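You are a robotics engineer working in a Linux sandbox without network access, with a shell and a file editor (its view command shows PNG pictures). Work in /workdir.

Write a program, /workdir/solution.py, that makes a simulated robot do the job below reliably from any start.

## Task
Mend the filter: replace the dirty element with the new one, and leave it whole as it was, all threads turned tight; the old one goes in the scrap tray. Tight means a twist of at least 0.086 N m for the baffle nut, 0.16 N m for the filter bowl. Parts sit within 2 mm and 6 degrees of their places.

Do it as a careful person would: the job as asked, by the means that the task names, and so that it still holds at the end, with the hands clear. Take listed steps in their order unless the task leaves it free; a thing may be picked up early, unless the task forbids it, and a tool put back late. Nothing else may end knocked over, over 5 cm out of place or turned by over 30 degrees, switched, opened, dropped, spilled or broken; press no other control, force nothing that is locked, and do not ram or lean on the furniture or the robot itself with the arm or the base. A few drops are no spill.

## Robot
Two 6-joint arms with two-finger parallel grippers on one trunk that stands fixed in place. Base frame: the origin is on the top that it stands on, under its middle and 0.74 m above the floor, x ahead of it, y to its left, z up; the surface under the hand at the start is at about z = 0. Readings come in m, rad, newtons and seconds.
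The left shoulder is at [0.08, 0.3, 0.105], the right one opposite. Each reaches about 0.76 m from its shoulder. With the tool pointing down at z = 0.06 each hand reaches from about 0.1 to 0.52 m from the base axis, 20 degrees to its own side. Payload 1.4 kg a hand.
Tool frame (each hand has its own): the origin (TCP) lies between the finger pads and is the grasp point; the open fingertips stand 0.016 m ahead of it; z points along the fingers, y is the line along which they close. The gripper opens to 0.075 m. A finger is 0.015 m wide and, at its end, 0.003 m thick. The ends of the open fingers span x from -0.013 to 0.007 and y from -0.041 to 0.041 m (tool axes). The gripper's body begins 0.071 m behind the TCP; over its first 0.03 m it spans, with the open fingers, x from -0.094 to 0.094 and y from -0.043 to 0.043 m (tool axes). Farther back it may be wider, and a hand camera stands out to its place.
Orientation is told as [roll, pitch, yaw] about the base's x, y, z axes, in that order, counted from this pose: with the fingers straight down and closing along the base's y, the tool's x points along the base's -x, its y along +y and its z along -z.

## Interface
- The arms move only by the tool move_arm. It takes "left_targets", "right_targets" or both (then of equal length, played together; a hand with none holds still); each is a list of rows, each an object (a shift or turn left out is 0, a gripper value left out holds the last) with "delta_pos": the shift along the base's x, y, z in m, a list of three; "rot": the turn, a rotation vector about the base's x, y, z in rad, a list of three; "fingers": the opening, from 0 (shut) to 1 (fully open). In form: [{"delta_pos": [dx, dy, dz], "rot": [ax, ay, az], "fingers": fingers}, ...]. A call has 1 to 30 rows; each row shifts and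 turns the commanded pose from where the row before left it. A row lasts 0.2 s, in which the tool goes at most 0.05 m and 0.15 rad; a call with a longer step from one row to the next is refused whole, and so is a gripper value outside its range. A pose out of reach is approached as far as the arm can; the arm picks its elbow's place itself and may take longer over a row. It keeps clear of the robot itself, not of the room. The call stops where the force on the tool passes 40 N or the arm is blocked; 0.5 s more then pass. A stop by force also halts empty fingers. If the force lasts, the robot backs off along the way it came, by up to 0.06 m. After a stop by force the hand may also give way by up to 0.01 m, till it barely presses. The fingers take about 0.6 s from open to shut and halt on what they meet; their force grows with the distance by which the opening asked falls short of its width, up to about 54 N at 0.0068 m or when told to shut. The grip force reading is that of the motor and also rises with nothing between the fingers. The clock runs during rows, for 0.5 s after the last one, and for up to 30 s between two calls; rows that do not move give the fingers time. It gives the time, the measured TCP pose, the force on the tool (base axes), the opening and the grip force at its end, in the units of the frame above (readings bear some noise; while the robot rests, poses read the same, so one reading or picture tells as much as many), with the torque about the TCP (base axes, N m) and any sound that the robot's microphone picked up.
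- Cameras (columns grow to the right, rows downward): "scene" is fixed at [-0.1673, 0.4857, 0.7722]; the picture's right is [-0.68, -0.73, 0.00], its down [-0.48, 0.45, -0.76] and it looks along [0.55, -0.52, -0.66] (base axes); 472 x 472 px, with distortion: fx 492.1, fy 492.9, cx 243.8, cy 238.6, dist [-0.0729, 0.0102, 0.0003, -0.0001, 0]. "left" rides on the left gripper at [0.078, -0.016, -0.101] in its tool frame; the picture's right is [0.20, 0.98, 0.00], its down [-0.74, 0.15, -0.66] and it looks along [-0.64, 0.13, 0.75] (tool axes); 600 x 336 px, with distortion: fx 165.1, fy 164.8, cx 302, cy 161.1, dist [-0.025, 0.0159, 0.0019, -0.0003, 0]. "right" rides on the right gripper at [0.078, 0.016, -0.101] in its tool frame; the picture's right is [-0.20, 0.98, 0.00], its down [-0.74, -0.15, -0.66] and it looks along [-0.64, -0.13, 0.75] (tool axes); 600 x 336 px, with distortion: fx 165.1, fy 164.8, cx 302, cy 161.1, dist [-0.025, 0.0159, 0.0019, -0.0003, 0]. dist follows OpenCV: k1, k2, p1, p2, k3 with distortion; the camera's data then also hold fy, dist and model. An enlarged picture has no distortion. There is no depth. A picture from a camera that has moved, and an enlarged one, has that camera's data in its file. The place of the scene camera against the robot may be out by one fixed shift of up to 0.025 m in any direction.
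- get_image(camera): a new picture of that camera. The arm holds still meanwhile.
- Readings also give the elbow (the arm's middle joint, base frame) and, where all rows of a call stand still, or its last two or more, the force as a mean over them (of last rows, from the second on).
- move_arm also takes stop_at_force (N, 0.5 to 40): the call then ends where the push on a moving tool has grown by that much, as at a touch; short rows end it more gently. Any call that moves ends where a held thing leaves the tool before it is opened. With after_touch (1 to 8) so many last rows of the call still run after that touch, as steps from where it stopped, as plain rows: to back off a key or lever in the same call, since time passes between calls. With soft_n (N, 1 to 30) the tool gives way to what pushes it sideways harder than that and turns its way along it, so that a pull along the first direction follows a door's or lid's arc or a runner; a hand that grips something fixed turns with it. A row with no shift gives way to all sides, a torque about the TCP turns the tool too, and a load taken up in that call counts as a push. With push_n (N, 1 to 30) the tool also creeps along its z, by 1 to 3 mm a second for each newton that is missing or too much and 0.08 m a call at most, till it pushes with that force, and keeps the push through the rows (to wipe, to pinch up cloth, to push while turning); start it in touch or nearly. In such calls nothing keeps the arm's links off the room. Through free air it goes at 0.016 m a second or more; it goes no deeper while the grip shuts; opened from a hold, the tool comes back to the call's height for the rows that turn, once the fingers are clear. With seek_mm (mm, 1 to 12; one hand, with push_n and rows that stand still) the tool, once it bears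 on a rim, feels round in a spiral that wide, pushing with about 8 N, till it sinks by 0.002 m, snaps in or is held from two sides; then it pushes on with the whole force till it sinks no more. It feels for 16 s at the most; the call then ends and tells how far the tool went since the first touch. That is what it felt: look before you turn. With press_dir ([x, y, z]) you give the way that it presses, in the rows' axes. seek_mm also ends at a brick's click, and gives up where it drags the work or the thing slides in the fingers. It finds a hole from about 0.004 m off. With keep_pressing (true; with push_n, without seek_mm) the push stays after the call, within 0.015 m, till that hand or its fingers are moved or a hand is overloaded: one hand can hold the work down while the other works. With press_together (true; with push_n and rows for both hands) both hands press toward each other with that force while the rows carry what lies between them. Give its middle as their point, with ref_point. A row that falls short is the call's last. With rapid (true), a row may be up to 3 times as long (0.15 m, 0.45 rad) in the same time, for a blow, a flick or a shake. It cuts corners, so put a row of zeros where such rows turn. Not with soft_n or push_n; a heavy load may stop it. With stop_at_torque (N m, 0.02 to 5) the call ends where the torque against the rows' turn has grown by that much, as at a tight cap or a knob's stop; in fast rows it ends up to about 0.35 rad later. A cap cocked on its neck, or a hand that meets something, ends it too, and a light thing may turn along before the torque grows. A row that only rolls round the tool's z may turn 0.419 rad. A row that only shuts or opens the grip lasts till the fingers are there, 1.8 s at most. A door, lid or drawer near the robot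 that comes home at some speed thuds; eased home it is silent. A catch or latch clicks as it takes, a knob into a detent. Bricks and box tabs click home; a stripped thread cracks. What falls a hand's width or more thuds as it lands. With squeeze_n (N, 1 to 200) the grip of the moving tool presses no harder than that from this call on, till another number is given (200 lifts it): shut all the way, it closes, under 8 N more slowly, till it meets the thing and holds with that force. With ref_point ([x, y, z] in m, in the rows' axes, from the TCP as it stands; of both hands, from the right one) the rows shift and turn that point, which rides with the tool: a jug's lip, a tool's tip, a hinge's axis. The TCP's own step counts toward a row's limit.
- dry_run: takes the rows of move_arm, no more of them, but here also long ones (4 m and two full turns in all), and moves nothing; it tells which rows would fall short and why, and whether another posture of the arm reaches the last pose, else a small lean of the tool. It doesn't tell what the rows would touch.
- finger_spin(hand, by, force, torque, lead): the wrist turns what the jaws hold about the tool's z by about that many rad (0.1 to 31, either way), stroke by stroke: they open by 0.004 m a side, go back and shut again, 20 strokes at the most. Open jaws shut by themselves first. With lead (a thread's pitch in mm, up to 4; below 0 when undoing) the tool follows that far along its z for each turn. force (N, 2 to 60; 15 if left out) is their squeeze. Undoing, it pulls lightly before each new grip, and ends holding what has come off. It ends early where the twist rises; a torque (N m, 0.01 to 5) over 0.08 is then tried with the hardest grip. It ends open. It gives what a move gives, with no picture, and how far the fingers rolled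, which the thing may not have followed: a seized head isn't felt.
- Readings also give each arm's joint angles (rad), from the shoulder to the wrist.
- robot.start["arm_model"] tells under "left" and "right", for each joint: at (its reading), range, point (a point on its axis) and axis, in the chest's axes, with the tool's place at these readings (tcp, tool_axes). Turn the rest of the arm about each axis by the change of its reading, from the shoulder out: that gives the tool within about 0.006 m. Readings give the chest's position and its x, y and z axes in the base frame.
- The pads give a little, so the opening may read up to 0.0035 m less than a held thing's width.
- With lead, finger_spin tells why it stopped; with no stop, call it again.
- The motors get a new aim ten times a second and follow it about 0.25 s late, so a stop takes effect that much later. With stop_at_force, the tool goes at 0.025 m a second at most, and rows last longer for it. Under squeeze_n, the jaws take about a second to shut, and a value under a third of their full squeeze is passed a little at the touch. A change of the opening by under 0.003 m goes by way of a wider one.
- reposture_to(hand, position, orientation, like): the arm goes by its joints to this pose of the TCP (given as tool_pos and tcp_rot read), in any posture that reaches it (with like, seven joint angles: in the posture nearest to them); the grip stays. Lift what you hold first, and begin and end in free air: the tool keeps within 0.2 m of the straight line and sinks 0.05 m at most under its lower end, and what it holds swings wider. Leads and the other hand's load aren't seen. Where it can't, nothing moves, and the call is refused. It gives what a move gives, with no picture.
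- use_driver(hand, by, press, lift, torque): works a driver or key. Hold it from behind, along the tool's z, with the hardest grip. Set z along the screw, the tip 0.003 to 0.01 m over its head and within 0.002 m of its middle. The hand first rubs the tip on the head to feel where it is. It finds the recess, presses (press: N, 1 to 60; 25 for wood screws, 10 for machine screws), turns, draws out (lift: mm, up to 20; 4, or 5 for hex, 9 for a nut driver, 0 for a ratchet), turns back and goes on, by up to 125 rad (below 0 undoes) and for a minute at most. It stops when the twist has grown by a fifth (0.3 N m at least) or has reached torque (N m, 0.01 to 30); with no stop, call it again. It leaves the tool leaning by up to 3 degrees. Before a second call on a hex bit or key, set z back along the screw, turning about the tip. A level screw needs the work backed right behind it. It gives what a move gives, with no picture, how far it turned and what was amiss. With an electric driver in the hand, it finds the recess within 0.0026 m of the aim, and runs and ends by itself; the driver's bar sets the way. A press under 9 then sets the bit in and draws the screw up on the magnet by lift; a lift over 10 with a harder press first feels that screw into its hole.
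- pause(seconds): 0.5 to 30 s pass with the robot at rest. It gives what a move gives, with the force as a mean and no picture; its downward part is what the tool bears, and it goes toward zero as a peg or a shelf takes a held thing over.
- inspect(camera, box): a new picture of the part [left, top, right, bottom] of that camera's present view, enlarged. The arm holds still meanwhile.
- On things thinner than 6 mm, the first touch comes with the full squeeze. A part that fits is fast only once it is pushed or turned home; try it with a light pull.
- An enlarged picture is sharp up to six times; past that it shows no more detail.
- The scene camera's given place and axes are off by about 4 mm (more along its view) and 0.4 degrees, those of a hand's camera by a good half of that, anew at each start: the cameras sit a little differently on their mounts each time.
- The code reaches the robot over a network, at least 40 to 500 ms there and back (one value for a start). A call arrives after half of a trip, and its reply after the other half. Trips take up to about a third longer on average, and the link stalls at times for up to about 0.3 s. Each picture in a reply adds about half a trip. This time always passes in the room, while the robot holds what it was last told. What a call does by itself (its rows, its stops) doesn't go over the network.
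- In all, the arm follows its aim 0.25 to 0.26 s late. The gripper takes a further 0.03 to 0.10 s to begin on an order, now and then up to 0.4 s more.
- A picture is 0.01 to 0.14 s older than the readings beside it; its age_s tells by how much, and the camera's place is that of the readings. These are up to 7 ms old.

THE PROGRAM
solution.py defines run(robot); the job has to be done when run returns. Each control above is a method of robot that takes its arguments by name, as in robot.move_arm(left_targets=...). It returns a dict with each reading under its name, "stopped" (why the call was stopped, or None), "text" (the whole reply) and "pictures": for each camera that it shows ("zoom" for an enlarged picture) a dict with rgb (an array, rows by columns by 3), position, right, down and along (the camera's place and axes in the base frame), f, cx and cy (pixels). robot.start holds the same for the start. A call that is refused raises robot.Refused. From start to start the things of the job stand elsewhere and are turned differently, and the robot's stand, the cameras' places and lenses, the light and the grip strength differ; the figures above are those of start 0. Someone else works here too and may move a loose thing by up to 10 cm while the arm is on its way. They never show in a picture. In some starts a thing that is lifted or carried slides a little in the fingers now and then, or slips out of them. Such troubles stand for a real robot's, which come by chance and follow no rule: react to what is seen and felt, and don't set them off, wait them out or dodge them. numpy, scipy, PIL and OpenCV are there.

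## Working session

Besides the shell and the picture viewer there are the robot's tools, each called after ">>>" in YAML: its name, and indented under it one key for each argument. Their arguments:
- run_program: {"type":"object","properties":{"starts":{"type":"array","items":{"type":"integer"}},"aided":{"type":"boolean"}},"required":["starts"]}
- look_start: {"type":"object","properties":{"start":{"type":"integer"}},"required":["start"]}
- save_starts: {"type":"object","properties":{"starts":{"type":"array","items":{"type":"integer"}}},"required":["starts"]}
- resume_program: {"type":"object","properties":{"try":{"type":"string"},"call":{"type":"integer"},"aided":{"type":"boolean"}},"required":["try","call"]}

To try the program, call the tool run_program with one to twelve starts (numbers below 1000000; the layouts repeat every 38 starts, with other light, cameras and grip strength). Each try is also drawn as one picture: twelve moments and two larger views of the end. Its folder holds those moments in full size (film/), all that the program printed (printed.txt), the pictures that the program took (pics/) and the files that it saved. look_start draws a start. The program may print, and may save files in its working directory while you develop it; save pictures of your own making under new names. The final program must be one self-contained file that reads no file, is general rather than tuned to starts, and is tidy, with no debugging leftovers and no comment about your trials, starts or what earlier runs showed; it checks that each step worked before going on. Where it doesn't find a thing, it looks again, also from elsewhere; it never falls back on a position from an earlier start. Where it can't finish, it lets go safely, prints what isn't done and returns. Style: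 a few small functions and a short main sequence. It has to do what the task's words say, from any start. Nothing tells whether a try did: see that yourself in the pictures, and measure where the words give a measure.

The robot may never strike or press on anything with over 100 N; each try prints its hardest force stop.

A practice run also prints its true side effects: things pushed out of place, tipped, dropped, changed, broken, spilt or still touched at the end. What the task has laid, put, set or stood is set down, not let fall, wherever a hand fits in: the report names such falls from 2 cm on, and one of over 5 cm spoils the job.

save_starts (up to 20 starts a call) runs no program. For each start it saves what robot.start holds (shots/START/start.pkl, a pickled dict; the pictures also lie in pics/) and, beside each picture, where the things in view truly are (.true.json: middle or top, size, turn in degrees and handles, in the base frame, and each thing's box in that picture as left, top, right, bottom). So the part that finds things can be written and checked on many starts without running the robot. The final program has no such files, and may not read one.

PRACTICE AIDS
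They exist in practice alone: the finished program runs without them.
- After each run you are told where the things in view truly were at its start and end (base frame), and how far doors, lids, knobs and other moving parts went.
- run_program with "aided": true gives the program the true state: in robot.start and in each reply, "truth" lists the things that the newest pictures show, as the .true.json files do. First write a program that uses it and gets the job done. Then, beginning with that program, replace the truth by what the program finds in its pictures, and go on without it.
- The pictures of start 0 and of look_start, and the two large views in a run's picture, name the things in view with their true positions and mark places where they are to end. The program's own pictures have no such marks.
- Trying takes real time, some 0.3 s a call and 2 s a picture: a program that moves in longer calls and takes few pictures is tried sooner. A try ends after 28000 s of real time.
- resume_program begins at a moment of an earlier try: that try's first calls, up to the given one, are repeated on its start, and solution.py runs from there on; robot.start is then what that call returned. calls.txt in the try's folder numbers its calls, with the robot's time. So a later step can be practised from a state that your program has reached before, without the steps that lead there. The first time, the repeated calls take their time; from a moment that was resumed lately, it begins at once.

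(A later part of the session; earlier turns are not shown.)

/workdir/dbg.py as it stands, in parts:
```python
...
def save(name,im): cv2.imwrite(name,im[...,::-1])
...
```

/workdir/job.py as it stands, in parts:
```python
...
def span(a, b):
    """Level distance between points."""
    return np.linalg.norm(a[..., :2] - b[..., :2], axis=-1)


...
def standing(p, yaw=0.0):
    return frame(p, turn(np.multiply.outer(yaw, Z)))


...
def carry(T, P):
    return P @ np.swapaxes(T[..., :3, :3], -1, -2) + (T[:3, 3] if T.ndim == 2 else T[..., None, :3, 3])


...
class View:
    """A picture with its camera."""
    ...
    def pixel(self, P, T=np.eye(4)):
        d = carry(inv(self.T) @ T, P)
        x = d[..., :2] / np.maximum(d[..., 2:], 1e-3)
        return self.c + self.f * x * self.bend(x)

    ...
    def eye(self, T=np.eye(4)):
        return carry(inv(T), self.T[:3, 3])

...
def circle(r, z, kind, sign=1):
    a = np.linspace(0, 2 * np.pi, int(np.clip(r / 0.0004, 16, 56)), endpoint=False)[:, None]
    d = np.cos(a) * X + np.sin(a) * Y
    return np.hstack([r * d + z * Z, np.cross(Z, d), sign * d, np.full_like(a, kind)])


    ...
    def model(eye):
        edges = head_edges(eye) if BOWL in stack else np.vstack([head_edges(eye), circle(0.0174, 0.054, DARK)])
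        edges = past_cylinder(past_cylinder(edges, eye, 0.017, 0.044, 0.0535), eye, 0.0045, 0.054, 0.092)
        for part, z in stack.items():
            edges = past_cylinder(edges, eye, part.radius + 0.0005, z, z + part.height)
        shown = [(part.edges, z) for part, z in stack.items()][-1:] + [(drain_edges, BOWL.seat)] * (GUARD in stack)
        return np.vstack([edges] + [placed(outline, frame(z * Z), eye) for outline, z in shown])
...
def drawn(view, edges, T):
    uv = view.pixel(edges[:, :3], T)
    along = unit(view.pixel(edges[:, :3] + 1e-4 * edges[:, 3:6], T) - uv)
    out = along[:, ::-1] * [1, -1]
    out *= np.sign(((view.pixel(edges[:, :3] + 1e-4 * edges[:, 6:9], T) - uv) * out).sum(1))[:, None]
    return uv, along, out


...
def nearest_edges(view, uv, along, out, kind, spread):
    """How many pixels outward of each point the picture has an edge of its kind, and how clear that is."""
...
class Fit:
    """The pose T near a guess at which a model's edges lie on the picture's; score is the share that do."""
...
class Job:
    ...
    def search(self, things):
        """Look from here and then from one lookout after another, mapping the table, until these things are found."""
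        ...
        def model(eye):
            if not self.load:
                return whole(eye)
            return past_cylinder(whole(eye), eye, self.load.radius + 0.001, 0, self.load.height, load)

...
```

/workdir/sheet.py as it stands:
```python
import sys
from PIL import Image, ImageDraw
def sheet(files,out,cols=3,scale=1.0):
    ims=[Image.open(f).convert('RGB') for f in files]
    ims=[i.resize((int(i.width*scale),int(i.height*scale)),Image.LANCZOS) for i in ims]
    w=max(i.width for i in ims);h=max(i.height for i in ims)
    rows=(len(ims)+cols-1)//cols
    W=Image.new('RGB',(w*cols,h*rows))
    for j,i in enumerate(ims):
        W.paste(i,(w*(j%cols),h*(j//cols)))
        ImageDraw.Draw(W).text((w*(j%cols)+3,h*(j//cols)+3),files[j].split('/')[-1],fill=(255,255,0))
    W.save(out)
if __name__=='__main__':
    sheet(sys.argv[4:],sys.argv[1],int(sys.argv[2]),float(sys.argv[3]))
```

```bash
cd /workdir && for s in 12 17 22 29 37 4; do echo == $s; grep -n "STEP\|SETBACK\|side" runs/020_start$s/log.txt | cut -c1-160; ls runs/020_start$s/ov | tail -25 | tr '\n' ' '; echo; done
```

```text
== 12
1:[0 0] === STEP 0 find the filter, the new element and the scrap tray
29:[49 60] side right axis [269.1, -377.2, -0.0] true ([0.268, -0.375, 0.074], -90.0, 0, 49)
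30:[49 60] === STEP 1 take off the bowl guard
42:[64 79] === STEP 2 unscrew the filter bowl
66:[98 139] SETBACK in set_down the filter bowl does not stand where it was put tcp [296.9, -200.7, 119.3] roll 0.75 lean 1 gap 0.0692 F [-1.2, -1.4, -3.0] Mz 0
117:[141 186] SETBACK in search the filter bowl is not to be seen tcp [293.4, -345.3, 205.9] roll 1.73 lean 11 gap 0.0692 F [1.8, -0.7, 1.7] Mz -0.01
162:[181 232] SETBACK in search the filter bowl is not to be seen tcp [294.3, -346.6, 204.6] roll 1.74 lean 11 gap 0.0692 F [0.8, -0.7, 0.8] Mz -0.02
211:[223 279] SETBACK in search the filter bowl is not to be seen tcp [292.6, -348.0, 203.5] roll 1.73 lean 11 gap 0.0692 F [0.6, -2.2, 1.9] Mz 0.0
258:[264 326] SETBACK in search the filter bowl is not to be seen tcp [294.8, -345.8, 199.8] roll 1.72 lean 10 gap 0.0692 F [3.4, 0.3, 3.9] Mz -0.06
209_recognise.jpg 210_recognise.jpg 211_recognise.jpg 214_recognise.jpg 215_recognise.jpg 218_recognise.jpg 219_recognise.jpg 220_recognise.jpg 228_recognise.jpg 230_recognise.jpg 231_recognise.jpg 232_recognise.jpg 235_recognise.jpg 238_recognise.jpg 243_recognise.jpg 246_recognise.jpg 247_recognise.jpg 248_recognise.jpg 251_recognise.jpg 252_recognise.jpg 255_recognise.jpg 256_recognise.jpg 259_recognise.jpg 260_recognise.jpg 261_recognise.jpg 
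== 17
1:[0 0] === STEP 0 find the filter, the new element and the scrap tray
47:[63 76] side left axis [280.4, 74.4, -0.0] true ([0.268, 0.075, 0.074], -90.0, 0, 63)
48:[63 76] === STEP 1 take off the bowl guard
60:[77 95] === STEP 2 unscrew the filter bowl
88:[118 173] SETBACK in set_down the filter bowl does not stand where it was put tcp [297.8, 199.6, 112.4] roll 0.40 lean 1 gap 0.0691 F [-1.0, 0.6, -1.6] Mz -0
190:[202 275] SETBACK in search the filter bowl is not to be seen tcp [305.6, 254.1, 200.5] roll 2.13 lean 13 gap 0.0691 F [1.5, -0.3, 1.3] Mz -0.06
337:[323 419] SETBACK in pick_up the filter bowl does not stay in one place tcp [153.4, 117.0, 193.5] roll -0.39 lean 14 gap 0.0691 F [0.7, 1.3, -0.9] Mz -0.04
488:[446 562] SETBACK in pick_up the filter bowl does not stay in one place tcp [155.6, 114.8, 196.1] roll -0.39 lean 14 gap 0.0691 F [-0.4, 0.4, 0.8] Mz -0.02
635:[567 706] SETBACK in pick_up the filter bowl does not stay in one place tcp [155.4, 115.7, 188.5] roll -0.38 lean 13 gap 0.0691 F [0.0, 3.2, -3.8] Mz -0.09
520_recognise.jpg 521_recognise.jpg 522_recognise.jpg 525_recognise.jpg 528_recognise.jpg 530_recognise.jpg 533_recognise.jpg 534_recognise.jpg 537_recognise.jpg 538_recognise.jpg 539_recognise.jpg 544_recognise.jpg 547_recognise.jpg 548_recognise.jpg 549_recognise.jpg 552_recognise.jpg 553_recognise.jpg 554_recognise.jpg 557_recognise.jpg 558_recognise.jpg 559_recognise.jpg 562_recognise.jpg 563_recognise.jpg 564_recognise.jpg 567_recognise.jpg 
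== 22
1:[0 0] === STEP 0 find the filter, the new element and the scrap tray
53:[59 62] side left axis [377.6, 81.6, -0.0] true ([0.368, 0.075, 0.074], -90.0, 0, 59)
54:[59 62] === STEP 1 take off the bowl guard
66:[74 80] === STEP 2 unscrew the filter bowl
90:[111 145] SETBACK in set_down the filter bowl does not stand where it was put tcp [320.1, 259.6, 118.6] roll 0.45 lean 1 gap 0.069 F [-3.3, 0.6, -3.6] Mz -0.
259:[243 273] SETBACK in pick_up the filter bowl does not stay in one place tcp [156.3, 124.5, 192.4] roll -0.52 lean 12 gap 0.069 F [0.1, 2.3, -2.0] Mz -0.08
369:[331 365] SETBACK in search the filter bowl is not to be seen tcp [302.5, 264.1, 203.9] roll 1.97 lean 13 gap 0.069 F [-1.2, -0.1, -1.9] Mz -0.08
538:[463 494] SETBACK in pick_up the filter bowl does not stay in one place tcp [154.3, 125.5, 191.8] roll -0.53 lean 12 gap 0.069 F [2.0, 1.1, 0.0] Mz -0.07
711:[597 626] SETBACK in pick_up the filter bowl does not stay in one place tcp [157.5, 125.9, 188.2] roll -0.52 lean 12 gap 0.069 F [0.0, 1.8, -2.6] Mz 0.05
550_recognise.jpg 551_recognise.jpg 554_recognise.jpg 557_recognise.jpg 559_recognise.jpg 560_recognise.jpg 561_recognise.jpg 564_recognise.jpg 565_recognise.jpg 566_recognise.jpg 569_recognise.jpg 570_recognise.jpg 571_recognise.jpg 574_recognise.jpg 575_recognise.jpg 582_recognise.jpg 583_recognise.jpg 584_recognise.jpg 587_recognise.jpg 588_recognise.jpg 589_recognise.jpg 592_recognise.jpg 593_recognise.jpg 594_recognise.jpg 597_recognise.jpg 
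== 29
1:[0 0] === STEP 0 find the filter, the new element and the scrap tray
19:[37 47] side right axis [208.6, -322.9, -0.0] true ([0.218, -0.325, 0.074], -90.0, 0, 37)
20:[37 47] === STEP 1 take off the bowl guard
32:[51 68] === STEP 2 unscrew the filter bowl
56:[86 130] SETBACK in set_down the filter bowl does not stand where it was put tcp [259.0, -201.4, 124.4] roll 0.61 lean 1 gap 0.0694 F [-0.4, -0.2, -2.6] Mz 0
97:[124 175] SETBACK in search the filter bowl is not to be seen tcp [282.9, -339.4, 198.7] roll 1.51 lean 9 gap 0.0694 F [1.8, -1.4, 1.1] Mz -0.06
134:[160 221] SETBACK in search the filter bowl is not to be seen tcp [283.7, -338.6, 195.2] roll 1.51 lean 9 gap 0.0694 F [2.1, -0.9, 1.8] Mz -0.04
177:[199 267] SETBACK in search the filter bowl is not to be seen tcp [283.5, -337.9, 194.1] roll 1.51 lean 8 gap 0.0694 F [1.4, -0.5, 2.8] Mz -0.1
216:[236 313] SETBACK in search the filter bowl is not to be seen tcp [283.6, -337.8, 195.6] roll 1.51 lean 9 gap 0.0694 F [-0.4, -1.6, -0.5] Mz 0.02
169_recognise.jpg 178_recognise.jpg 181_recognise.jpg 182_recognise.jpg 183_recognise.jpg 186_recognise.jpg 187_recognise.jpg 188_recognise.jpg 191_recognise.jpg 194_recognise.jpg 195_recognise.jpg 196_recognise.jpg 204_recognise.jpg 206_recognise.jpg 207_recognise.jpg 208_recognise.jpg 217_recognise.jpg 220_recognise.jpg 221_recognise.jpg 222_recognise.jpg 225_recognise.jpg 226_recognise.jpg 227_recognise.jpg 232_recognise.jpg 233_recognise.jpg 
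== 37
1:[0 0] === STEP 0 find the filter, the new element and the scrap tray
40:[51 58] side left axis [358.7, 80.4, -0.0] true ([0.368, 0.075, 0.074], -90.0, 0, 51)
41:[51 58] === STEP 1 take off the bowl guard
53:[66 78] === STEP 2 unscrew the filter bowl
77:[104 143] SETBACK in set_down the filter bowl does not stand where it was put tcp [314.8, 203.4, 118.6] roll 0.25 lean 2 gap 0.0689 F [-1.1, 1.1, -3.3] Mz 0.
134:[150 192] SETBACK in search the filter bowl is not to be seen tcp [283.0, 263.5, 194.6] roll 2.01 lean 8 gap 0.0689 F [1.9, 0.1, 2.5] Mz -0.07
244:[238 287] SETBACK in search the filter bowl is not to be seen tcp [281.7, 265.2, 189.8] roll 2.01 lean 7 gap 0.0689 F [0.8, -0.7, 1.0] Mz -0.01
303:[285 338] SETBACK in search the filter bowl is not to be seen tcp [280.4, 262.0, 194.8] roll 2.02 lean 7 gap 0.0689 F [-0.5, 1.6, -2.6] Mz -0.02
417:[375 433] SETBACK in search the filter bowl is not to be seen tcp [282.1, 262.7, 194.3] roll 2.01 lean 8 gap 0.0689 F [0.3, -1.3, 1.1] Mz 0.0
327_recognise.jpg 328_recognise.jpg 331_recognise.jpg 334_recognise.jpg 336_recognise.jpg 337_recognise.jpg 340_recognise.jpg 341_recognise.jpg 342_recognise.jpg 345_recognise.jpg 346_recognise.jpg 347_recognise.jpg 350_recognise.jpg 351_recognise.jpg 352_recognise.jpg 355_recognise.jpg 360_recognise.jpg 361_recognise.jpg 362_recognise.jpg 365_recognise.jpg 366_recognise.jpg 367_recognise.jpg 370_recognise.jpg 371_recognise.jpg 372_recognise.jpg 
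== 4
1:[0 0] === STEP 0 find the filter, the new element and the scrap tray
37:[48 52] side right axis [373.1, -118.0, 0.0] true ([0.368, -0.125, 0.074], -90.0, 0, 48)
38:[48 52] === STEP 1 take off the bowl guard
50:[63 70] === STEP 2 unscrew the filter bowl
74:[99 134] SETBACK in set_down the filter bowl does not stand where it was put tcp [320.7, -360.1, 117.9] roll -0.76 lean 1 gap 0.0691 F [-2.2, 0.8, -3.1] Mz 0
113:[136 178] SETBACK in search the filter bowl is not to be seen tcp [303.6, -337.2, 198.3] roll 0.89 lean 13 gap 0.0691 F [0.1, -1.5, -0.2] Mz -0.06
156:[175 224] SETBACK in search the filter bowl is not to be seen tcp [301.9, -332.0, 193.4] roll 0.88 lean 12 gap 0.0691 F [2.7, -0.9, 1.8] Mz -0.06
195:[212 271] SETBACK in search the filter bowl is not to be seen tcp [301.2, -334.6, 203.8] roll 0.89 lean 14 gap 0.0691 F [-0.3, -0.5, -0.2] Mz -0.05
234:[249 317] SETBACK in search the filter bowl is not to be seen tcp [302.6, -333.3, 203.5] roll 0.89 lean 14 gap 0.0691 F [-2.4, -1.2, -2.5] Mz -0.13
184_recognise.jpg 185_recognise.jpg 188_recognise.jpg 189_recognise.jpg 194_recognise.jpg 197_recognise.jpg 200_recognise.jpg 201_recognise.jpg 202_recognise.jpg 207_recognise.jpg 208_recognise.jpg 209_recognise.jpg 217_recognise.jpg 221_recognise.jpg 222_recognise.jpg 223_recognise.jpg 226_recognise.jpg 231_recognise.jpg 234_recognise.jpg 237_recognise.jpg 238_recognise.jpg 239_recognise.jpg 244_recognise.jpg 245_recognise.jpg 246_recognise.jpg 
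```

```bash
cd /workdir && python sheet.py /tmp/a.png 3 0.6 runs/020_start12/ov/098_recognise.jpg runs/020_start17/ov/118_recognise.jpg runs/020_start22/ov/111_recognise.jpg runs/020_start29/ov/086_recognise.jpg runs/020_start37/ov/104_recognise.jpg runs/020_start4/ov/099_recognise.jpg; ls runs/020_start17/pics | head -20; cat runs/020_start17/pics/$(ls runs/020_start17/pics | grep zoom.json | head -1); sed -n 1,90p runs/020_start17/log.txt | cut -c1-230
```

```text
000_left.json
000_left.png
000_right.json
000_right.png
000_scene.json
000_scene.png
005_left.json
005_left.png
006_zoom.json
006_zoom.png
007_zoom.json
007_zoom.png
008_zoom.json
008_zoom.png
011_right.json
011_right.png
012_zoom.json
012_zoom.png
014_left.json
014_left.png
{"position": [0.2436, 0.4185, 0.2965], "right": [0.9138, 0.366, 0.1766], "down": [0.1441, -0.6982, 0.7012], "along": [0.3799, -0.6153, -0.6908], "f": 631.5, "cx": 502.8, "cy": 74.4, "age_s": 0.085}[0 0] === STEP 0 find the filter, the new element and the scrap tray
[5 6]   fit sight_filter 0.34 d [-17.7, -19.1, 0.8] [-0.4, 3.6, 3.6]
[6 6]   fit sight_filter 0.17 d [11.7, 11.3, -21.5] [-0.1, 1.0, 5.1]
[7 6]   fit sight_filter 0.22 d [22.9, 9.7, -6.2] [2.2, -1.9, 6.2]
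[10 12]   fit sight_filter 0.19 d [11.3, -9.4, -12.4] [-0.6, 0.3, 5.0]
[13 16]   fit sight_filter 0.80 d [7.6, -10.3, -1.7] [-0.5, -4.0, 3.1]
[13 16]   fit calibrate 0.80 d [0.0, -0.1, -1.7] [-0.6, -4.0, 0.0]
[16 21]   fit sight_filter 0.16 d [-3.9, 6.2, -0.1] [-0.4, -0.8, 5.4]
[17 21]   fit sight_filter 0.19 d [20.7, 7.3, 11.5] [0.1, 0.3, 4.9]
[19 24]   fit find_mount 0.67 d [-1.5, -0.6, 0.1] [0.0, 0.0, -0.0]
[21 26]   fit calibrate 0.76 d [-9.6, -1.0, 2.0] [1.2, 0.0, 0.2]
[23 30]   fit calibrate 0.79 d [0.9, 0.4, -0.6] [0.4, -0.5, -0.2]
[25 34]   fit calibrate 0.78 d [-0.0, -1.3, 0.2] [0.5, -0.4, -0.0]
[27 38]   fit calibrate 0.70 d [2.9, 2.4, 1.8] [-0.4, 0.0, 0.0]
[30 40]   fit calibrate 0.78 d [1.2, 1.5, 0.5] [-0.1, -0.4, 0.1]
[33 45]   fit calibrate 0.75 d [-0.7, -1.0, 0.5] [0.4, -0.5, -0.1]
[36 48]   fit calibrate 0.34 d [-2.3, 1.8, -1.7] [-0.1, -0.3, -0.1]
[44 59]   fit recognise 0.32 d [-4.1, -3.6, -0.5] [-0.0, 0.0, 0.0]
[44 59] recognise new element False  est None true ([0.374, 0.102, 0.014], 51.0, 0, 44)
[45 59]   fit recognise 0.08 d [9.0, -15.1, -0.1] [0.0, 0.0, 0.0]
[45 59] recognise new element False  est None true ([0.374, 0.102, 0.014], 51.0, 0, 45)
[46 59]   fit recognise 0.31 d [-13.6, -1.1, -1.0] [0.0, 0.0, 0.0]
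[46 59] recognise new element False  est None true ([0.374, 0.102, 0.014], 51.0, 0, 46)
[47 63] travel  tcp [303.5, 256.7, 200.1] roll 2.12 lean 13 gap 0.075 F [-3.1, -1.8, -4.5] Mz 0.07 
[49 63]   fit recognise 0.32 d [-3.6, -4.6, -0.9] [-0.0, -0.0, 0.0]
[49 63] recognise new element False  est None true ([0.374, 0.102, 0.014], 51.0, 0, 49)
[50 63]   fit recognise 0.26 d [-18.9, -4.2, -1.8] [0.0, 0.0, 0.0]
[50 63] recognise new element False  est None true ([0.374, 0.102, 0.014], 51.0, 0, 50)
[51 63]   fit recognise 0.15 d [4.1, -7.2, -1.3] [0.0, 0.0, 0.0]
[51 63] recognise new element False  est None true ([0.374, 0.102, 0.014], 51.0, 0, 51)
[52 67] travel  tcp [269.6, 298.5, 195.5] roll 0.73 lean 15 gap 0.075 F [0.2, 1.4, -0.5] Mz 0.05 
[54 67]   fit recognise 0.64 d [-2.7, 2.5, -2.3] [-0.1, -0.1, -0.0]
[54 67] recognise new element True  est [382.8, 101.2, 11.7] true ([0.374, 0.102, 0.014], 51.0, 0, 54)
[55 67]   fit recognise 0.28 d [-0.4, -38.0, -1.4] [0.1, -0.0, -0.8]
[55 67] recognise scrap tray False  est None true ([0.26, -0.061, 0.015], 176.0, 0, 55)
[56 67]   fit recognise 0.18 d [3.5, 5.0, -1.1] [0.1, 0.0, 1.3]
[56 67] recognise scrap tray False  est None true ([0.26, -0.061, 0.015], 176.0, 0, 56)
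[57 72] travel  tcp [308.4, 340.7, 201.4] roll -0.67 lean 14 gap 0.075 F [1.2, 0.0, 1.3] Mz 0.03 
[59 72]   fit recognise 0.01 d [-0.3, 0.1, 0.0] [-0.0, -0.0, -1.4]
[59 72] recognise scrap tray False  est None true ([0.26, -0.061, 0.015], 176.0, 0, 59)
[60 72]   fit recognise 0.03 d [1.4, 0.1, 0.3] [-0.0, 0.0, 0.4]
[60 72] recognise scrap tray False  est None true ([0.26, -0.061, 0.015], 176.0, 0, 60)
[61 76] travel  tcp [244.9, 177.6, 197.1] roll -0.65 lean 15 gap 0.075 F [-1.5, 1.9, -3.9] Mz -0.07 
[63 76]   fit recognise 0.62 d [11.5, 3.3, -3.2] [-0.2, -0.3, 25.8]
[63 76] recognise scrap tray True  est [270.7, -65.9, 11.8] true ([0.26, -0.061, 0.015], 176.0, 0, 63)
[63 76] search   
[63 76] side left axis [280.4, 74.4, -0.0] true ([0.268, 0.075, 0.074], -90.0, 0, 63)
[63 76] === STEP 1 take off the bowl guard
[65 79] travel  tcp [281.8, 77.8, 153.6] roll 0.00 lean 16 gap 0.075 F [0.4, 1.3, 0.5] Mz -0.03 
[66 79]   fit calibrate 0.77 d [-1.7, -1.0, -1.2] [0.1, -0.0, -0.1]
[68 83] grip bowl guard  tcp [278.2, 76.0, 84.2] roll -0.00 lean 17 gap 0.0513 F [-0.3, 1.0, 0.1] Mz -0.04 foot-axis [-0.7, 0.6, 40.1] 
[69 86]   HEARD : pop
[69 86] take_off bowl guard  tcp [280.3, 75.3, 178.8] roll 0.00 lean 17 gap 0.0513 F [-2.6, 1.7, -4.4] Mz 0.05 foot-axis [1.1, -0.5, 134.8] 
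[71 89] travel  tcp [157.1, 61.7, 90.0] roll -0.39 lean 17 gap 0.0512 F [2.2, -0.7, 2.7] Mz -0.06 foot-axis [-122.6, -14.7, 46.0] 
[72 89]   fit see_load 0.66 d [-0.2, -1.1, 3.2] [-0.6, -0.1, -0.0]
[72 89] see_load   est [157.7, 59.0, 79.2] true ([0.145, 0.06, 0.078], -111.0, 1, 72) held [9.2, -0.6, 39.9] [-16.4, 0.3]
[77 95]   fit recognise 0.85 d [0.6, -0.1, 1.6] [-0.1, 0.5, 0.0]
[77 95] recognise bowl guard True  est [160.6, 60.9, 31.6] true ([0.149, 0.062, 0.03], -110.0, 0, 77)
[77 95] set_down  tcp [158.9, 59.9, 90.7] roll -0.40 lean 17 gap 0.075 F [0.2, 2.2, -2.7] Mz 0.02 
[77 95] === STEP 2 unscrew the filter bowl
[79 100] travel  tcp [284.4, 75.9, 152.7] roll -1.89 lean 1 gap 0.07 F [0.4, -0.6, 1.5] Mz 0.08 
[80 100]   fit calibrate 0.43 d [1.3, 1.0, 0.1] [0.1, -0.6, -0.1]
[83 105] grip filter bowl  tcp [282.9, 74.7, 75.3] roll -1.90 lean 0 gap 0.0432 F [0.5, -2.9, 0.5] Mz 0.04 foot-axis [0.6, -0.6, 41.3] 
[84 109] stroke True tcp [278.9, 72.9, 75.8] roll 1.89 lean 1 gap 0.0432 F [3.4, -1.6, -2.3] Mz -0.1 foot-axis [-1.3, 0.6, 41.8] 
[86 111] comes_off False tcp [279.7, 73.6, 75.8] roll 1.89 lean 1 gap 0.0432 F [-1.7, 1.9, -3.5] Mz -0.02 foot-axis [-0.7, 1.3, 41.8] 
[88 116] stroke True tcp [283.5, 74.4, 85.7] roll -1.89 lean 1 gap 0.0692 F [0.7, -2.0, 0.7] Mz 0.05 
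[89 118] grip filter bowl  tcp [283.8, 74.8, 85.5] roll -1.89 lean 1 gap 0.0432 F [1.2, -2.5, 0.1] Mz 0.08 foot-axis [1.3, 0.2, 51.5] 
[90 121] stroke True tcp [279.0, 72.1, 84.6] roll 1.89 lean 0 gap 0.043 F [2.4, -1.2, 3.8] Mz -0.07 foot-axis [-0.6, -0.7, 50.6] 
[92 124] comes_off False tcp [278.9, 72.3, 84.8] roll 1.90 lean 0 gap 0.043 F [0.0, 0.6, 3.8] Mz -0.01 foot-axis [-0.8, -0.3, 50.8] 
[94 128] stroke True tcp [282.8, 75.4, 76.9] roll -1.90 lean 0 gap 0.069 F [2.7, -3.5, 1.5] Mz 0.08 
[95 131] grip filter bowl  tcp [282.9, 74.5, 76.8] roll -1.90 lean 0 gap 0.0432 F [3.9, -5.1, 1.4] Mz 0.13 foot-axis [0.6, -0.8, 42.8] 
[96 134] stroke True tcp [278.7, 72.6, 77.1] roll 1.90 lean 1 gap 0.0432 F [3.7, -3.3, -0.1] Mz -0.1 foot-axis [-1.2, 0.2, 43.2] 
[98 137] comes_off False tcp [279.1, 72.7, 77.0] roll 1.90 lean 1 gap 0.0432 F [3.7, -3.2, 0.0] Mz -0.05 foot-axis [-0.9, 0.4, 43.0] 
[100 142] stroke True tcp [282.2, 74.3, 87.4] roll -1.91 lean 1 gap 0.0692 F [1.8, -2.0, 0.6] Mz 0.04 
[101 144] grip filter bowl  tcp [282.1, 74.1, 87.4] roll -1.91 lean 1 gap 0.0432 F [1.8, -2.1, 0.2] Mz 0.06 foot-axis [-0.3, -0.6, 53.4] 
[102 147] stroke True tcp [279.1, 73.1, 86.4] roll 1.90 lean 0 gap 0.0432 F [1.4, -0.5, 2.3] Mz -0.06 foot-axis [-0.7, 0.6, 52.4] 
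[104 150] comes_off False tcp [278.9, 73.0, 86.1] roll 1.91 lean 1 gap 0.0432 F [3.7, -2.8, 5.2] Mz -0.02 foot-axis [-1.0, 0.4, 52.1] 
[106 154] stroke True tcp [283.7, 75.6, 80.1] roll -1.91 lean 0 gap 0.0692 F [3.6, -3.6, 0.9] Mz 0.02 
[107 156] grip filter bowl  tcp [283.9, 74.8, 80.5] roll -1.91 lean 0 gap 0.0431 F [2.5, -3.8, 1.6] Mz 0.03 foot-axis [1.5, -0.3, 46.5] 
[108 160] stroke True tcp [278.5, 71.9, 82.7] roll 1.90 lean 0 gap 0.0431 F [0.6, -0.6, -0.1] Mz -0.06 foot-axis [-1.2, -0.6, 48.7] 
[109 161] comes_off True tcp [277.8, 71.9, 89.1] roll 1.91 lean 1 gap 0.0431 F [-0.1, 0.1, -1.9] Mz -0.03 foot-axis [-2.1, -0.4, 55.1] 
[110 163] take_off filter bowl  tcp [278.9, 72.7, 140.5] roll 1.91 lean 0 gap 0.0431 F [2.5, -2.3, -0.7] Mz 0.03 foot-axis [-0.7, 0.1, 106.5] 
[112 168] travel  tcp [299.2, 202.8, 78.5] roll 0.40 lean 0 gap 0.0431 F [0.9, 0.0, 1.0] Mz 0.02 foot-axis [20.8, 127.7, 44.5] 
[113 168]   fit see_load 0.81 d [0.3, -0.3, 1.2] [0.4, -0.8, 0.0]
[113 168] see_load   est [300.5, 201.7, 87.7] true ([0.288, 0.202, 0.088], -167.0, 1, 113) held [-2.4, -0.2, 32.8] [0.8, -0.4]
[118 173]   fit recognise 0.53 d [-0.9, 1.1, -1.1] [0.0, 0.2, -0.0]
[118 173] recognise filter bowl False  est [300.0, 199.1, 42.0] true ([0.288, 0.2, 0.042], -167.0, 0, 118)
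[118 173] SETBACK in set_down the filter bowl does not stand where it was put tcp [297.8, 199.6, 112.4] roll 0.40 lean 1 gap 0.0691 F [-1.0, 0.6, -1.6] Mz -0.03
[120 176] recover filter bowl  tcp [298.6, 197.8, 162.6] roll 0.39 lean 3 gap 0.0691 F [0.5, 0.7, -3.4] Mz -0.04 
[122 177] travel  tcp [298.2, 199.4, 118.9] roll 0.40 lean 0 gap 0.0691 F [1.5, -0.8, 3.1] Mz -0.08 
```

View /tmp/a.png

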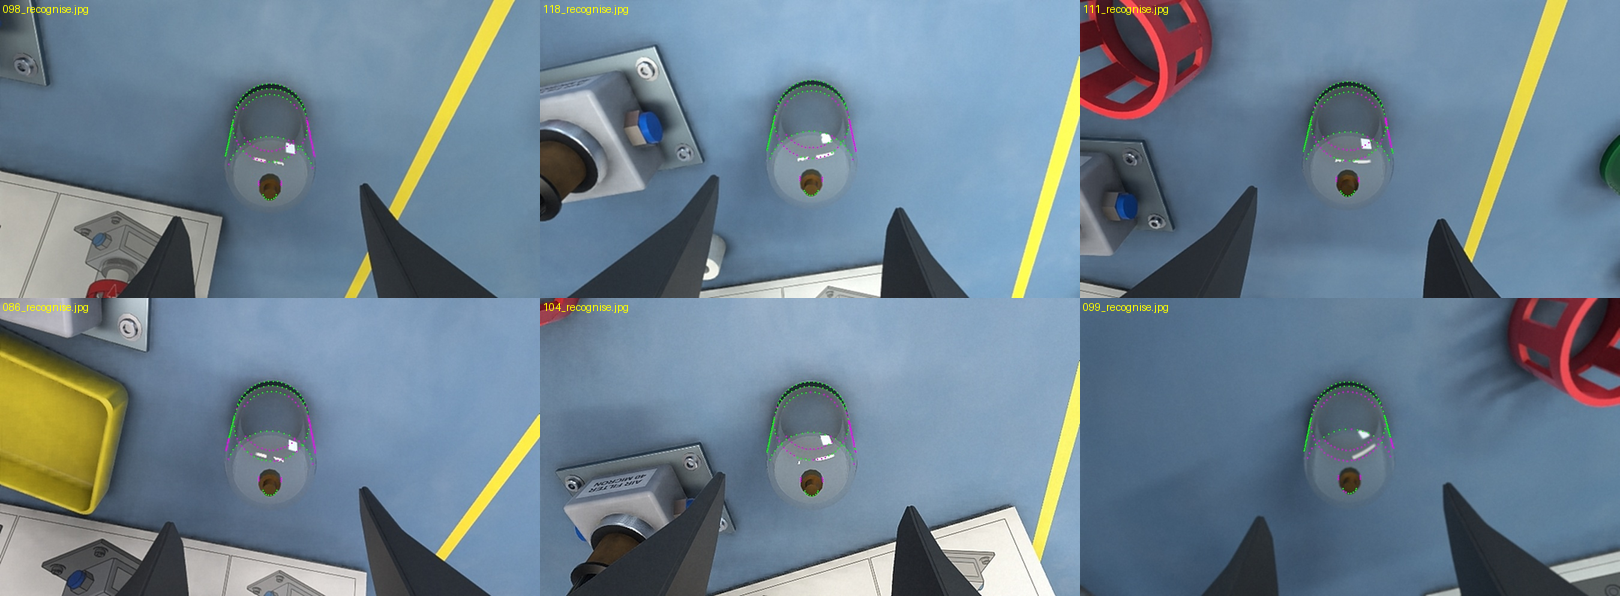

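```bash
cd /workdir && cat > off.py <<'EOF'
import pickle,json,glob,os,re,numpy as np,cv2
from PIL import Image
import job as J
np.set_printoptions(linewidth=220,suppress=True,precision=3)
def views(run):
    out={}
    for n,side,T,table,pose in pickle.load(open(f'{run}/views.pkl','rb')):
        fs=glob.glob(f'{run}/pics/{n+1:03d}_*.png')
        if fs: out[n]=(fs[0],T,table,pose)
    return out
def load(entry):
    f,T,table,pose=entry
    d=json.load(open(f[:-4]+'.json'));d['rgb']=np.array(Image.open(f).convert('RGB'))
    v=J.View(d,table);v.T=T;v.rgb=d['rgb'];v.pose=pose;v.zoom='zoom' in f;return v
def overlay(view,model,T,k=1.5):
    im=cv2.resize(view.rgb,None,fx=k,fy=k,interpolation=cv2.INTER_CUBIC)
    e=model(view.eye(T));uv,al,out=J.drawn(view,e,T);m,w=J.nearest_edges(view,uv,al,out,e[:,9].astype(int),.7)
    for u,o,ww in zip(uv,m,w):
        if abs(u).max()<5000: cv2.circle(im,tuple(np.round((u+.5)*k-.5).astype(int).tolist()),1,(0,255,0) if ww>.4 and abs(o)<1 else (255,0,255),-1)
    return im
def crop(im,uv,r):
    im=np.pad(im,((r,r),(r,r),(0,0)));u,v=np.clip(np.round(uv).astype(int),0,[im.shape[1]-2*r-1,im.shape[0]-2*r-1]);return im[v:v+2*r,u:u+2*r]
def grid(ims,cols,name):
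    h=max(i.shape[0] for i in ims);w=max(i.shape[1] for i in ims);rows=-(-len(ims)//cols)
    W=np.zeros((rows*h,cols*w,3),np.uint8)
    for j,i in enumerate(ims): W[j//cols*h:][:i.shape[0],j%cols*w:][:,:i.shape[1]]=i
    Image.fromarray(W).save(name)
EOF
cat > t5.py <<'EOF'
from off import *
ims=[]
for s,n,foot in [(12,98,None),(17,118,None),(22,111,None),(4,99,None)]:
    run=f'runs/020_start{s}';V=views(run)
    l=[x for x in open(run+'/log.txt') if x.startswith(f'[{n} ') and 'est' in x][0]
    foot=np.array(eval(re.search(r'est (\[.*?\])',l)[1]))/1000*[1,1,0]
    v=load(V[n]);fit=J.Fit(v,J.bowl_edges,J.standing(foot),[.008,.008,.003,.01,.01,1e-4],search=54)
    k=2.5;im=overlay(v,J.bowl_edges,fit.T,k);ims.append(crop(im,v.pixel(J.carry(fit.T,.05*J.Z))*k,200))
    c=0
    for m in sorted(V):
        if m>n and c<3:
            w=load(V[m])
            uv=w.pixel(J.carry(fit.T,.05*J.Z))
            if w.zoom and (abs(uv-[300,168])<[150,90]).all() and J.span(w.eye(),fit.T[:3,3])>0.1*(c+1)-.02:
                f2=J.Fit(w,J.bowl_edges,fit.T,[.008,.008,.003,.01,.01,1e-4],search=54)
                ims.append(crop(overlay(w,J.bowl_edges,f2.T,k),w.pixel(J.carry(f2.T,.045*J.Z))*k,200));c+=1
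    while len(ims)%4: ims.append(ims[0]*0)
grid(ims,4,'/tmp/a.png')
EOF
python t5.py
```

```text
Traceback (most recent call last):
  File "/workdir/t5.py", line 7, in <module>
    v=load(V[n]);fit=J.Fit(v,J.bowl_edges,J.standing(foot),[.008,.008,.003,.01,.01,1e-4],search=54)
           ~^^^
KeyError: 98
```

View /tmp/a.png

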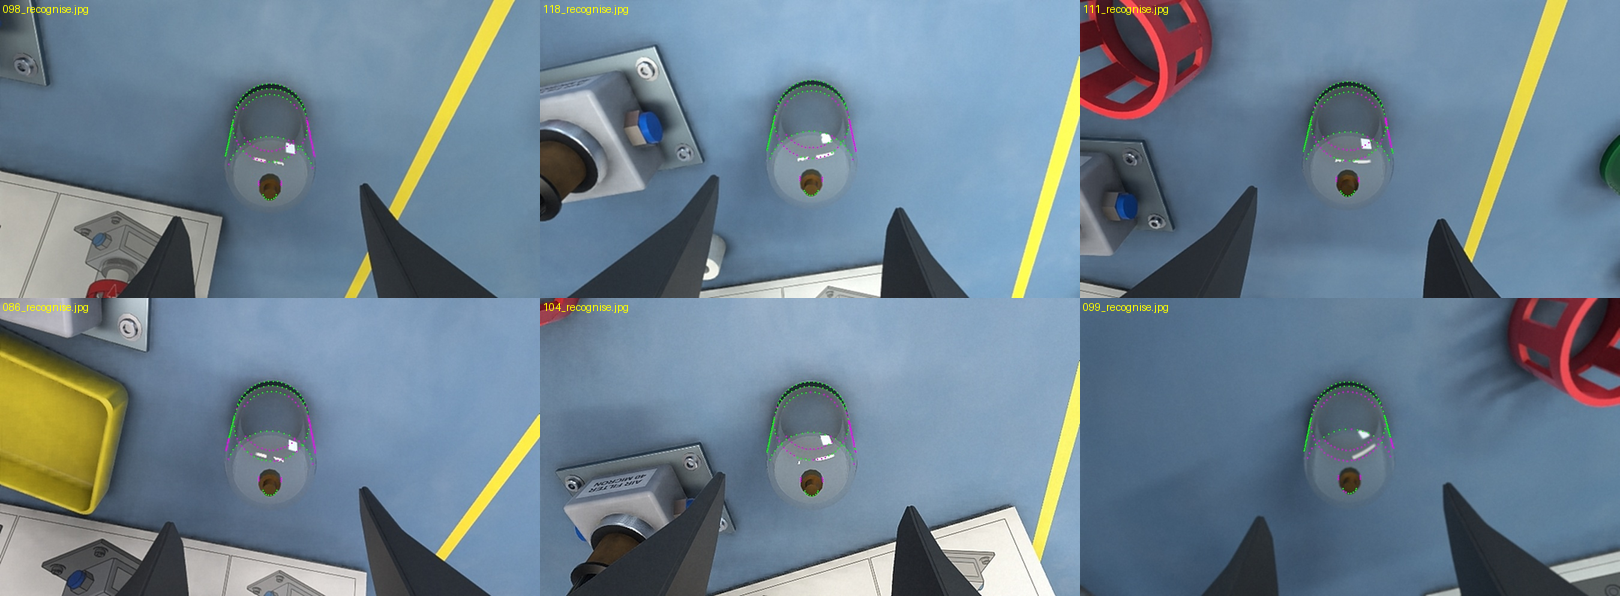

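```bash
cd /workdir && ls runs/020_start12/pics | grep png | tr '\n' ' ' ; echo; python -c "
import pickle
print([v[0] for v in pickle.load(open('runs/020_start12/views.pkl','rb'))])"; sed -n 1,12p runs/020_start12/calls.txt | cut -c1-200; grep -n "inspect\|get_image" runs/020_start12/calls.txt | sed -n 15,40p | cut -c1-100
```

```text
000_left.png 000_right.png 000_scene.png 005_left.png 006_zoom.png 007_zoom.png 009_right.png 010_zoom.png 012_zoom.png 014_zoom.png 017_zoom.png 019_zoom.png 022_zoom.png 024_zoom.png 027_right.png 029_right.png 030_zoom.png 033_right.png 034_zoom.png 036_right.png 037_zoom.png 040_right.png 042_right.png 043_zoom.png 044_right.png 045_zoom.png 047_right.png 050_right.png 051_zoom.png 053_right.png 054_zoom.png 057_right.png 058_zoom.png 061_zoom.png 070_zoom.png 076_zoom.png 080_zoom.png 113_zoom.png 119_zoom.png 124_zoom.png 125_right.png 126_zoom.png 127_zoom.png 128_zoom.png 131_right.png 132_zoom.png 134_right.png 135_zoom.png 137_right.png 140_right.png 141_zoom.png 143_right.png 144_zoom.png 145_zoom.png 146_zoom.png 149_right.png 150_zoom.png 151_zoom.png 152_zoom.png 154_right.png 155_zoom.png 156_zoom.png 157_zoom.png 160_right.png 161_zoom.png 162_zoom.png 163_zoom.png 165_right.png 172_zoom.png 173_right.png 174_zoom.png 175_zoom.png 176_zoom.png 178_right.png 179_zoom.png 182_right.png 183_zoom.png 185_right.png 187_right.png 188_zoom.png 190_right.png 192_zoom.png 193_zoom.png 194_zoom.png 196_right.png 197_zoom.png 199_right.png 200_zoom.png 201_zoom.png 204_right.png 205_zoom.png 206_zoom.png 207_zoom.png 209_right.png 216_zoom.png 217_right.png 218_zoom.png 219_zoom.png 220_zoom.png 222_right.png 223_zoom.png 225_right.png 226_zoom.png 229_right.png 231_right.png 232_zoom.png 234_right.png 235_zoom.png 236_zoom.png 237_zoom.png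 239_right.png 240_zoom.png 241_zoom.png 242_zoom.png 245_right.png 246_zoom.png 247_zoom.png 249_right.png 250_zoom.png 251_zoom.png 252_zoom.png 254_right.png 261_zoom.png 262_right.png 263_zoom.png 264_zoom.png 265_zoom.png 267_right.png 268_zoom.png 270_right.png 271_zoom.png 274_right.png 276_right.png 277_zoom.png 279_right.png 280_zoom.png 281_zoom.png 282_zoom.png 284_right.png 285_zoom.png 286_zoom.png 289_right.png 290_zoom.png 291_zoom.png 293_right.png 294_zoom.png 295_zoom.png 296_zoom.png 298_right.png 
[4, 5, 6, 8, 9, 10, 12, 14, 16, 18, 20, 22, 24, 25, 27, 28, 30, 31, 33, 35, 36, 37, 38, 40, 42, 43, 45, 46, 48, 49, 52, 59, 64, 67, 93, 98, 103, 104, 105, 106, 107, 109, 110, 112, 113, 115, 117, 118, 120, 121, 122, 123, 125, 126, 127, 128, 130, 131, 132, 133, 135, 136, 137, 138, 140, 146, 147, 148, 149, 150, 152, 153, 155, 156, 158, 160, 161, 163, 164, 165, 166, 168, 169, 171, 172, 173, 175, 176, 177, 178, 180, 186, 187, 188, 189, 190, 192, 193, 195, 196, 198, 200, 201, 203, 204, 205, 206, 208, 209, 210, 211, 213, 214, 215, 217, 218, 219, 220, 222, 228, 229, 230, 231, 232, 234, 235, 237, 238, 240, 242, 243, 245, 246, 247, 248, 250, 251, 252, 254, 255, 256, 258, 259, 260, 261, 263]
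1 1.2 s move_arm
2 2.6 s move_arm
3 5.7 s move_arm
4 5.8 s get_image
5 6.1 s inspect
6 6.7 s inspect
7 10.4 s move_arm
8 10.5 s get_image
9 10.7 s inspect
10 11.3 s inspect
11 14.9 s move_arm
12 15.0 s inspect
27:27 38.3 s get_image
28:28 38.5 s inspect
30:30 42.4 s get_image
31:31 42.6 s inspect
33:33 46.3 s get_image
35:35 48.5 s get_image
36:36 48.7 s inspect
37:37 49.1 s get_image
38:38 49.4 s inspect
40:40 50.6 s get_image
42:42 54.1 s get_image
43:43 54.4 s inspect
45:45 57.7 s get_image
46:46 58.0 s inspect
48:48 60.1 s get_image
49:49 60.3 s inspect
52:52 63.5 s inspect
59:59 73.8 s inspect
64:64 79.3 s inspect
67:67 83.4 s inspect
93:93 134.6 s inspect
98:98 139.6 s inspect
103:103 142.9 s inspect
104:104 143.2 s get_image
105:105 143.5 s inspect
106:106 143.7 s inspect
```

```bash
cd /workdir && python - <<'EOF'
import re
s=open('off.py').read()
s=s.replace('''    out={}
    for n,side,T,table,pose in pickle.load(open(f'{run}/views.pkl','rb')):
        fs=glob.glob(f'{run}/pics/{n+1:03d}_*.png')
        if fs: out[n]=(fs[0],T,table,pose)
    return out''','''    fs=sorted((f for f in glob.glob(f'{run}/pics/*.png') if '/000_' not in f),key=lambda f:int(os.path.basename(f).split('_')[0]))
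    vs=pickle.load(open(f'{run}/views.pkl','rb'))
    if len(fs)!=len(vs): print('mismatch',run,len(fs),len(vs))
    return {n:(f,T,table,pose) for f,(n,side,T,table,pose) in zip(fs,vs)}''')
open('off.py','w').write(s)
EOF
python t5.py
```

```text
(no output)
```

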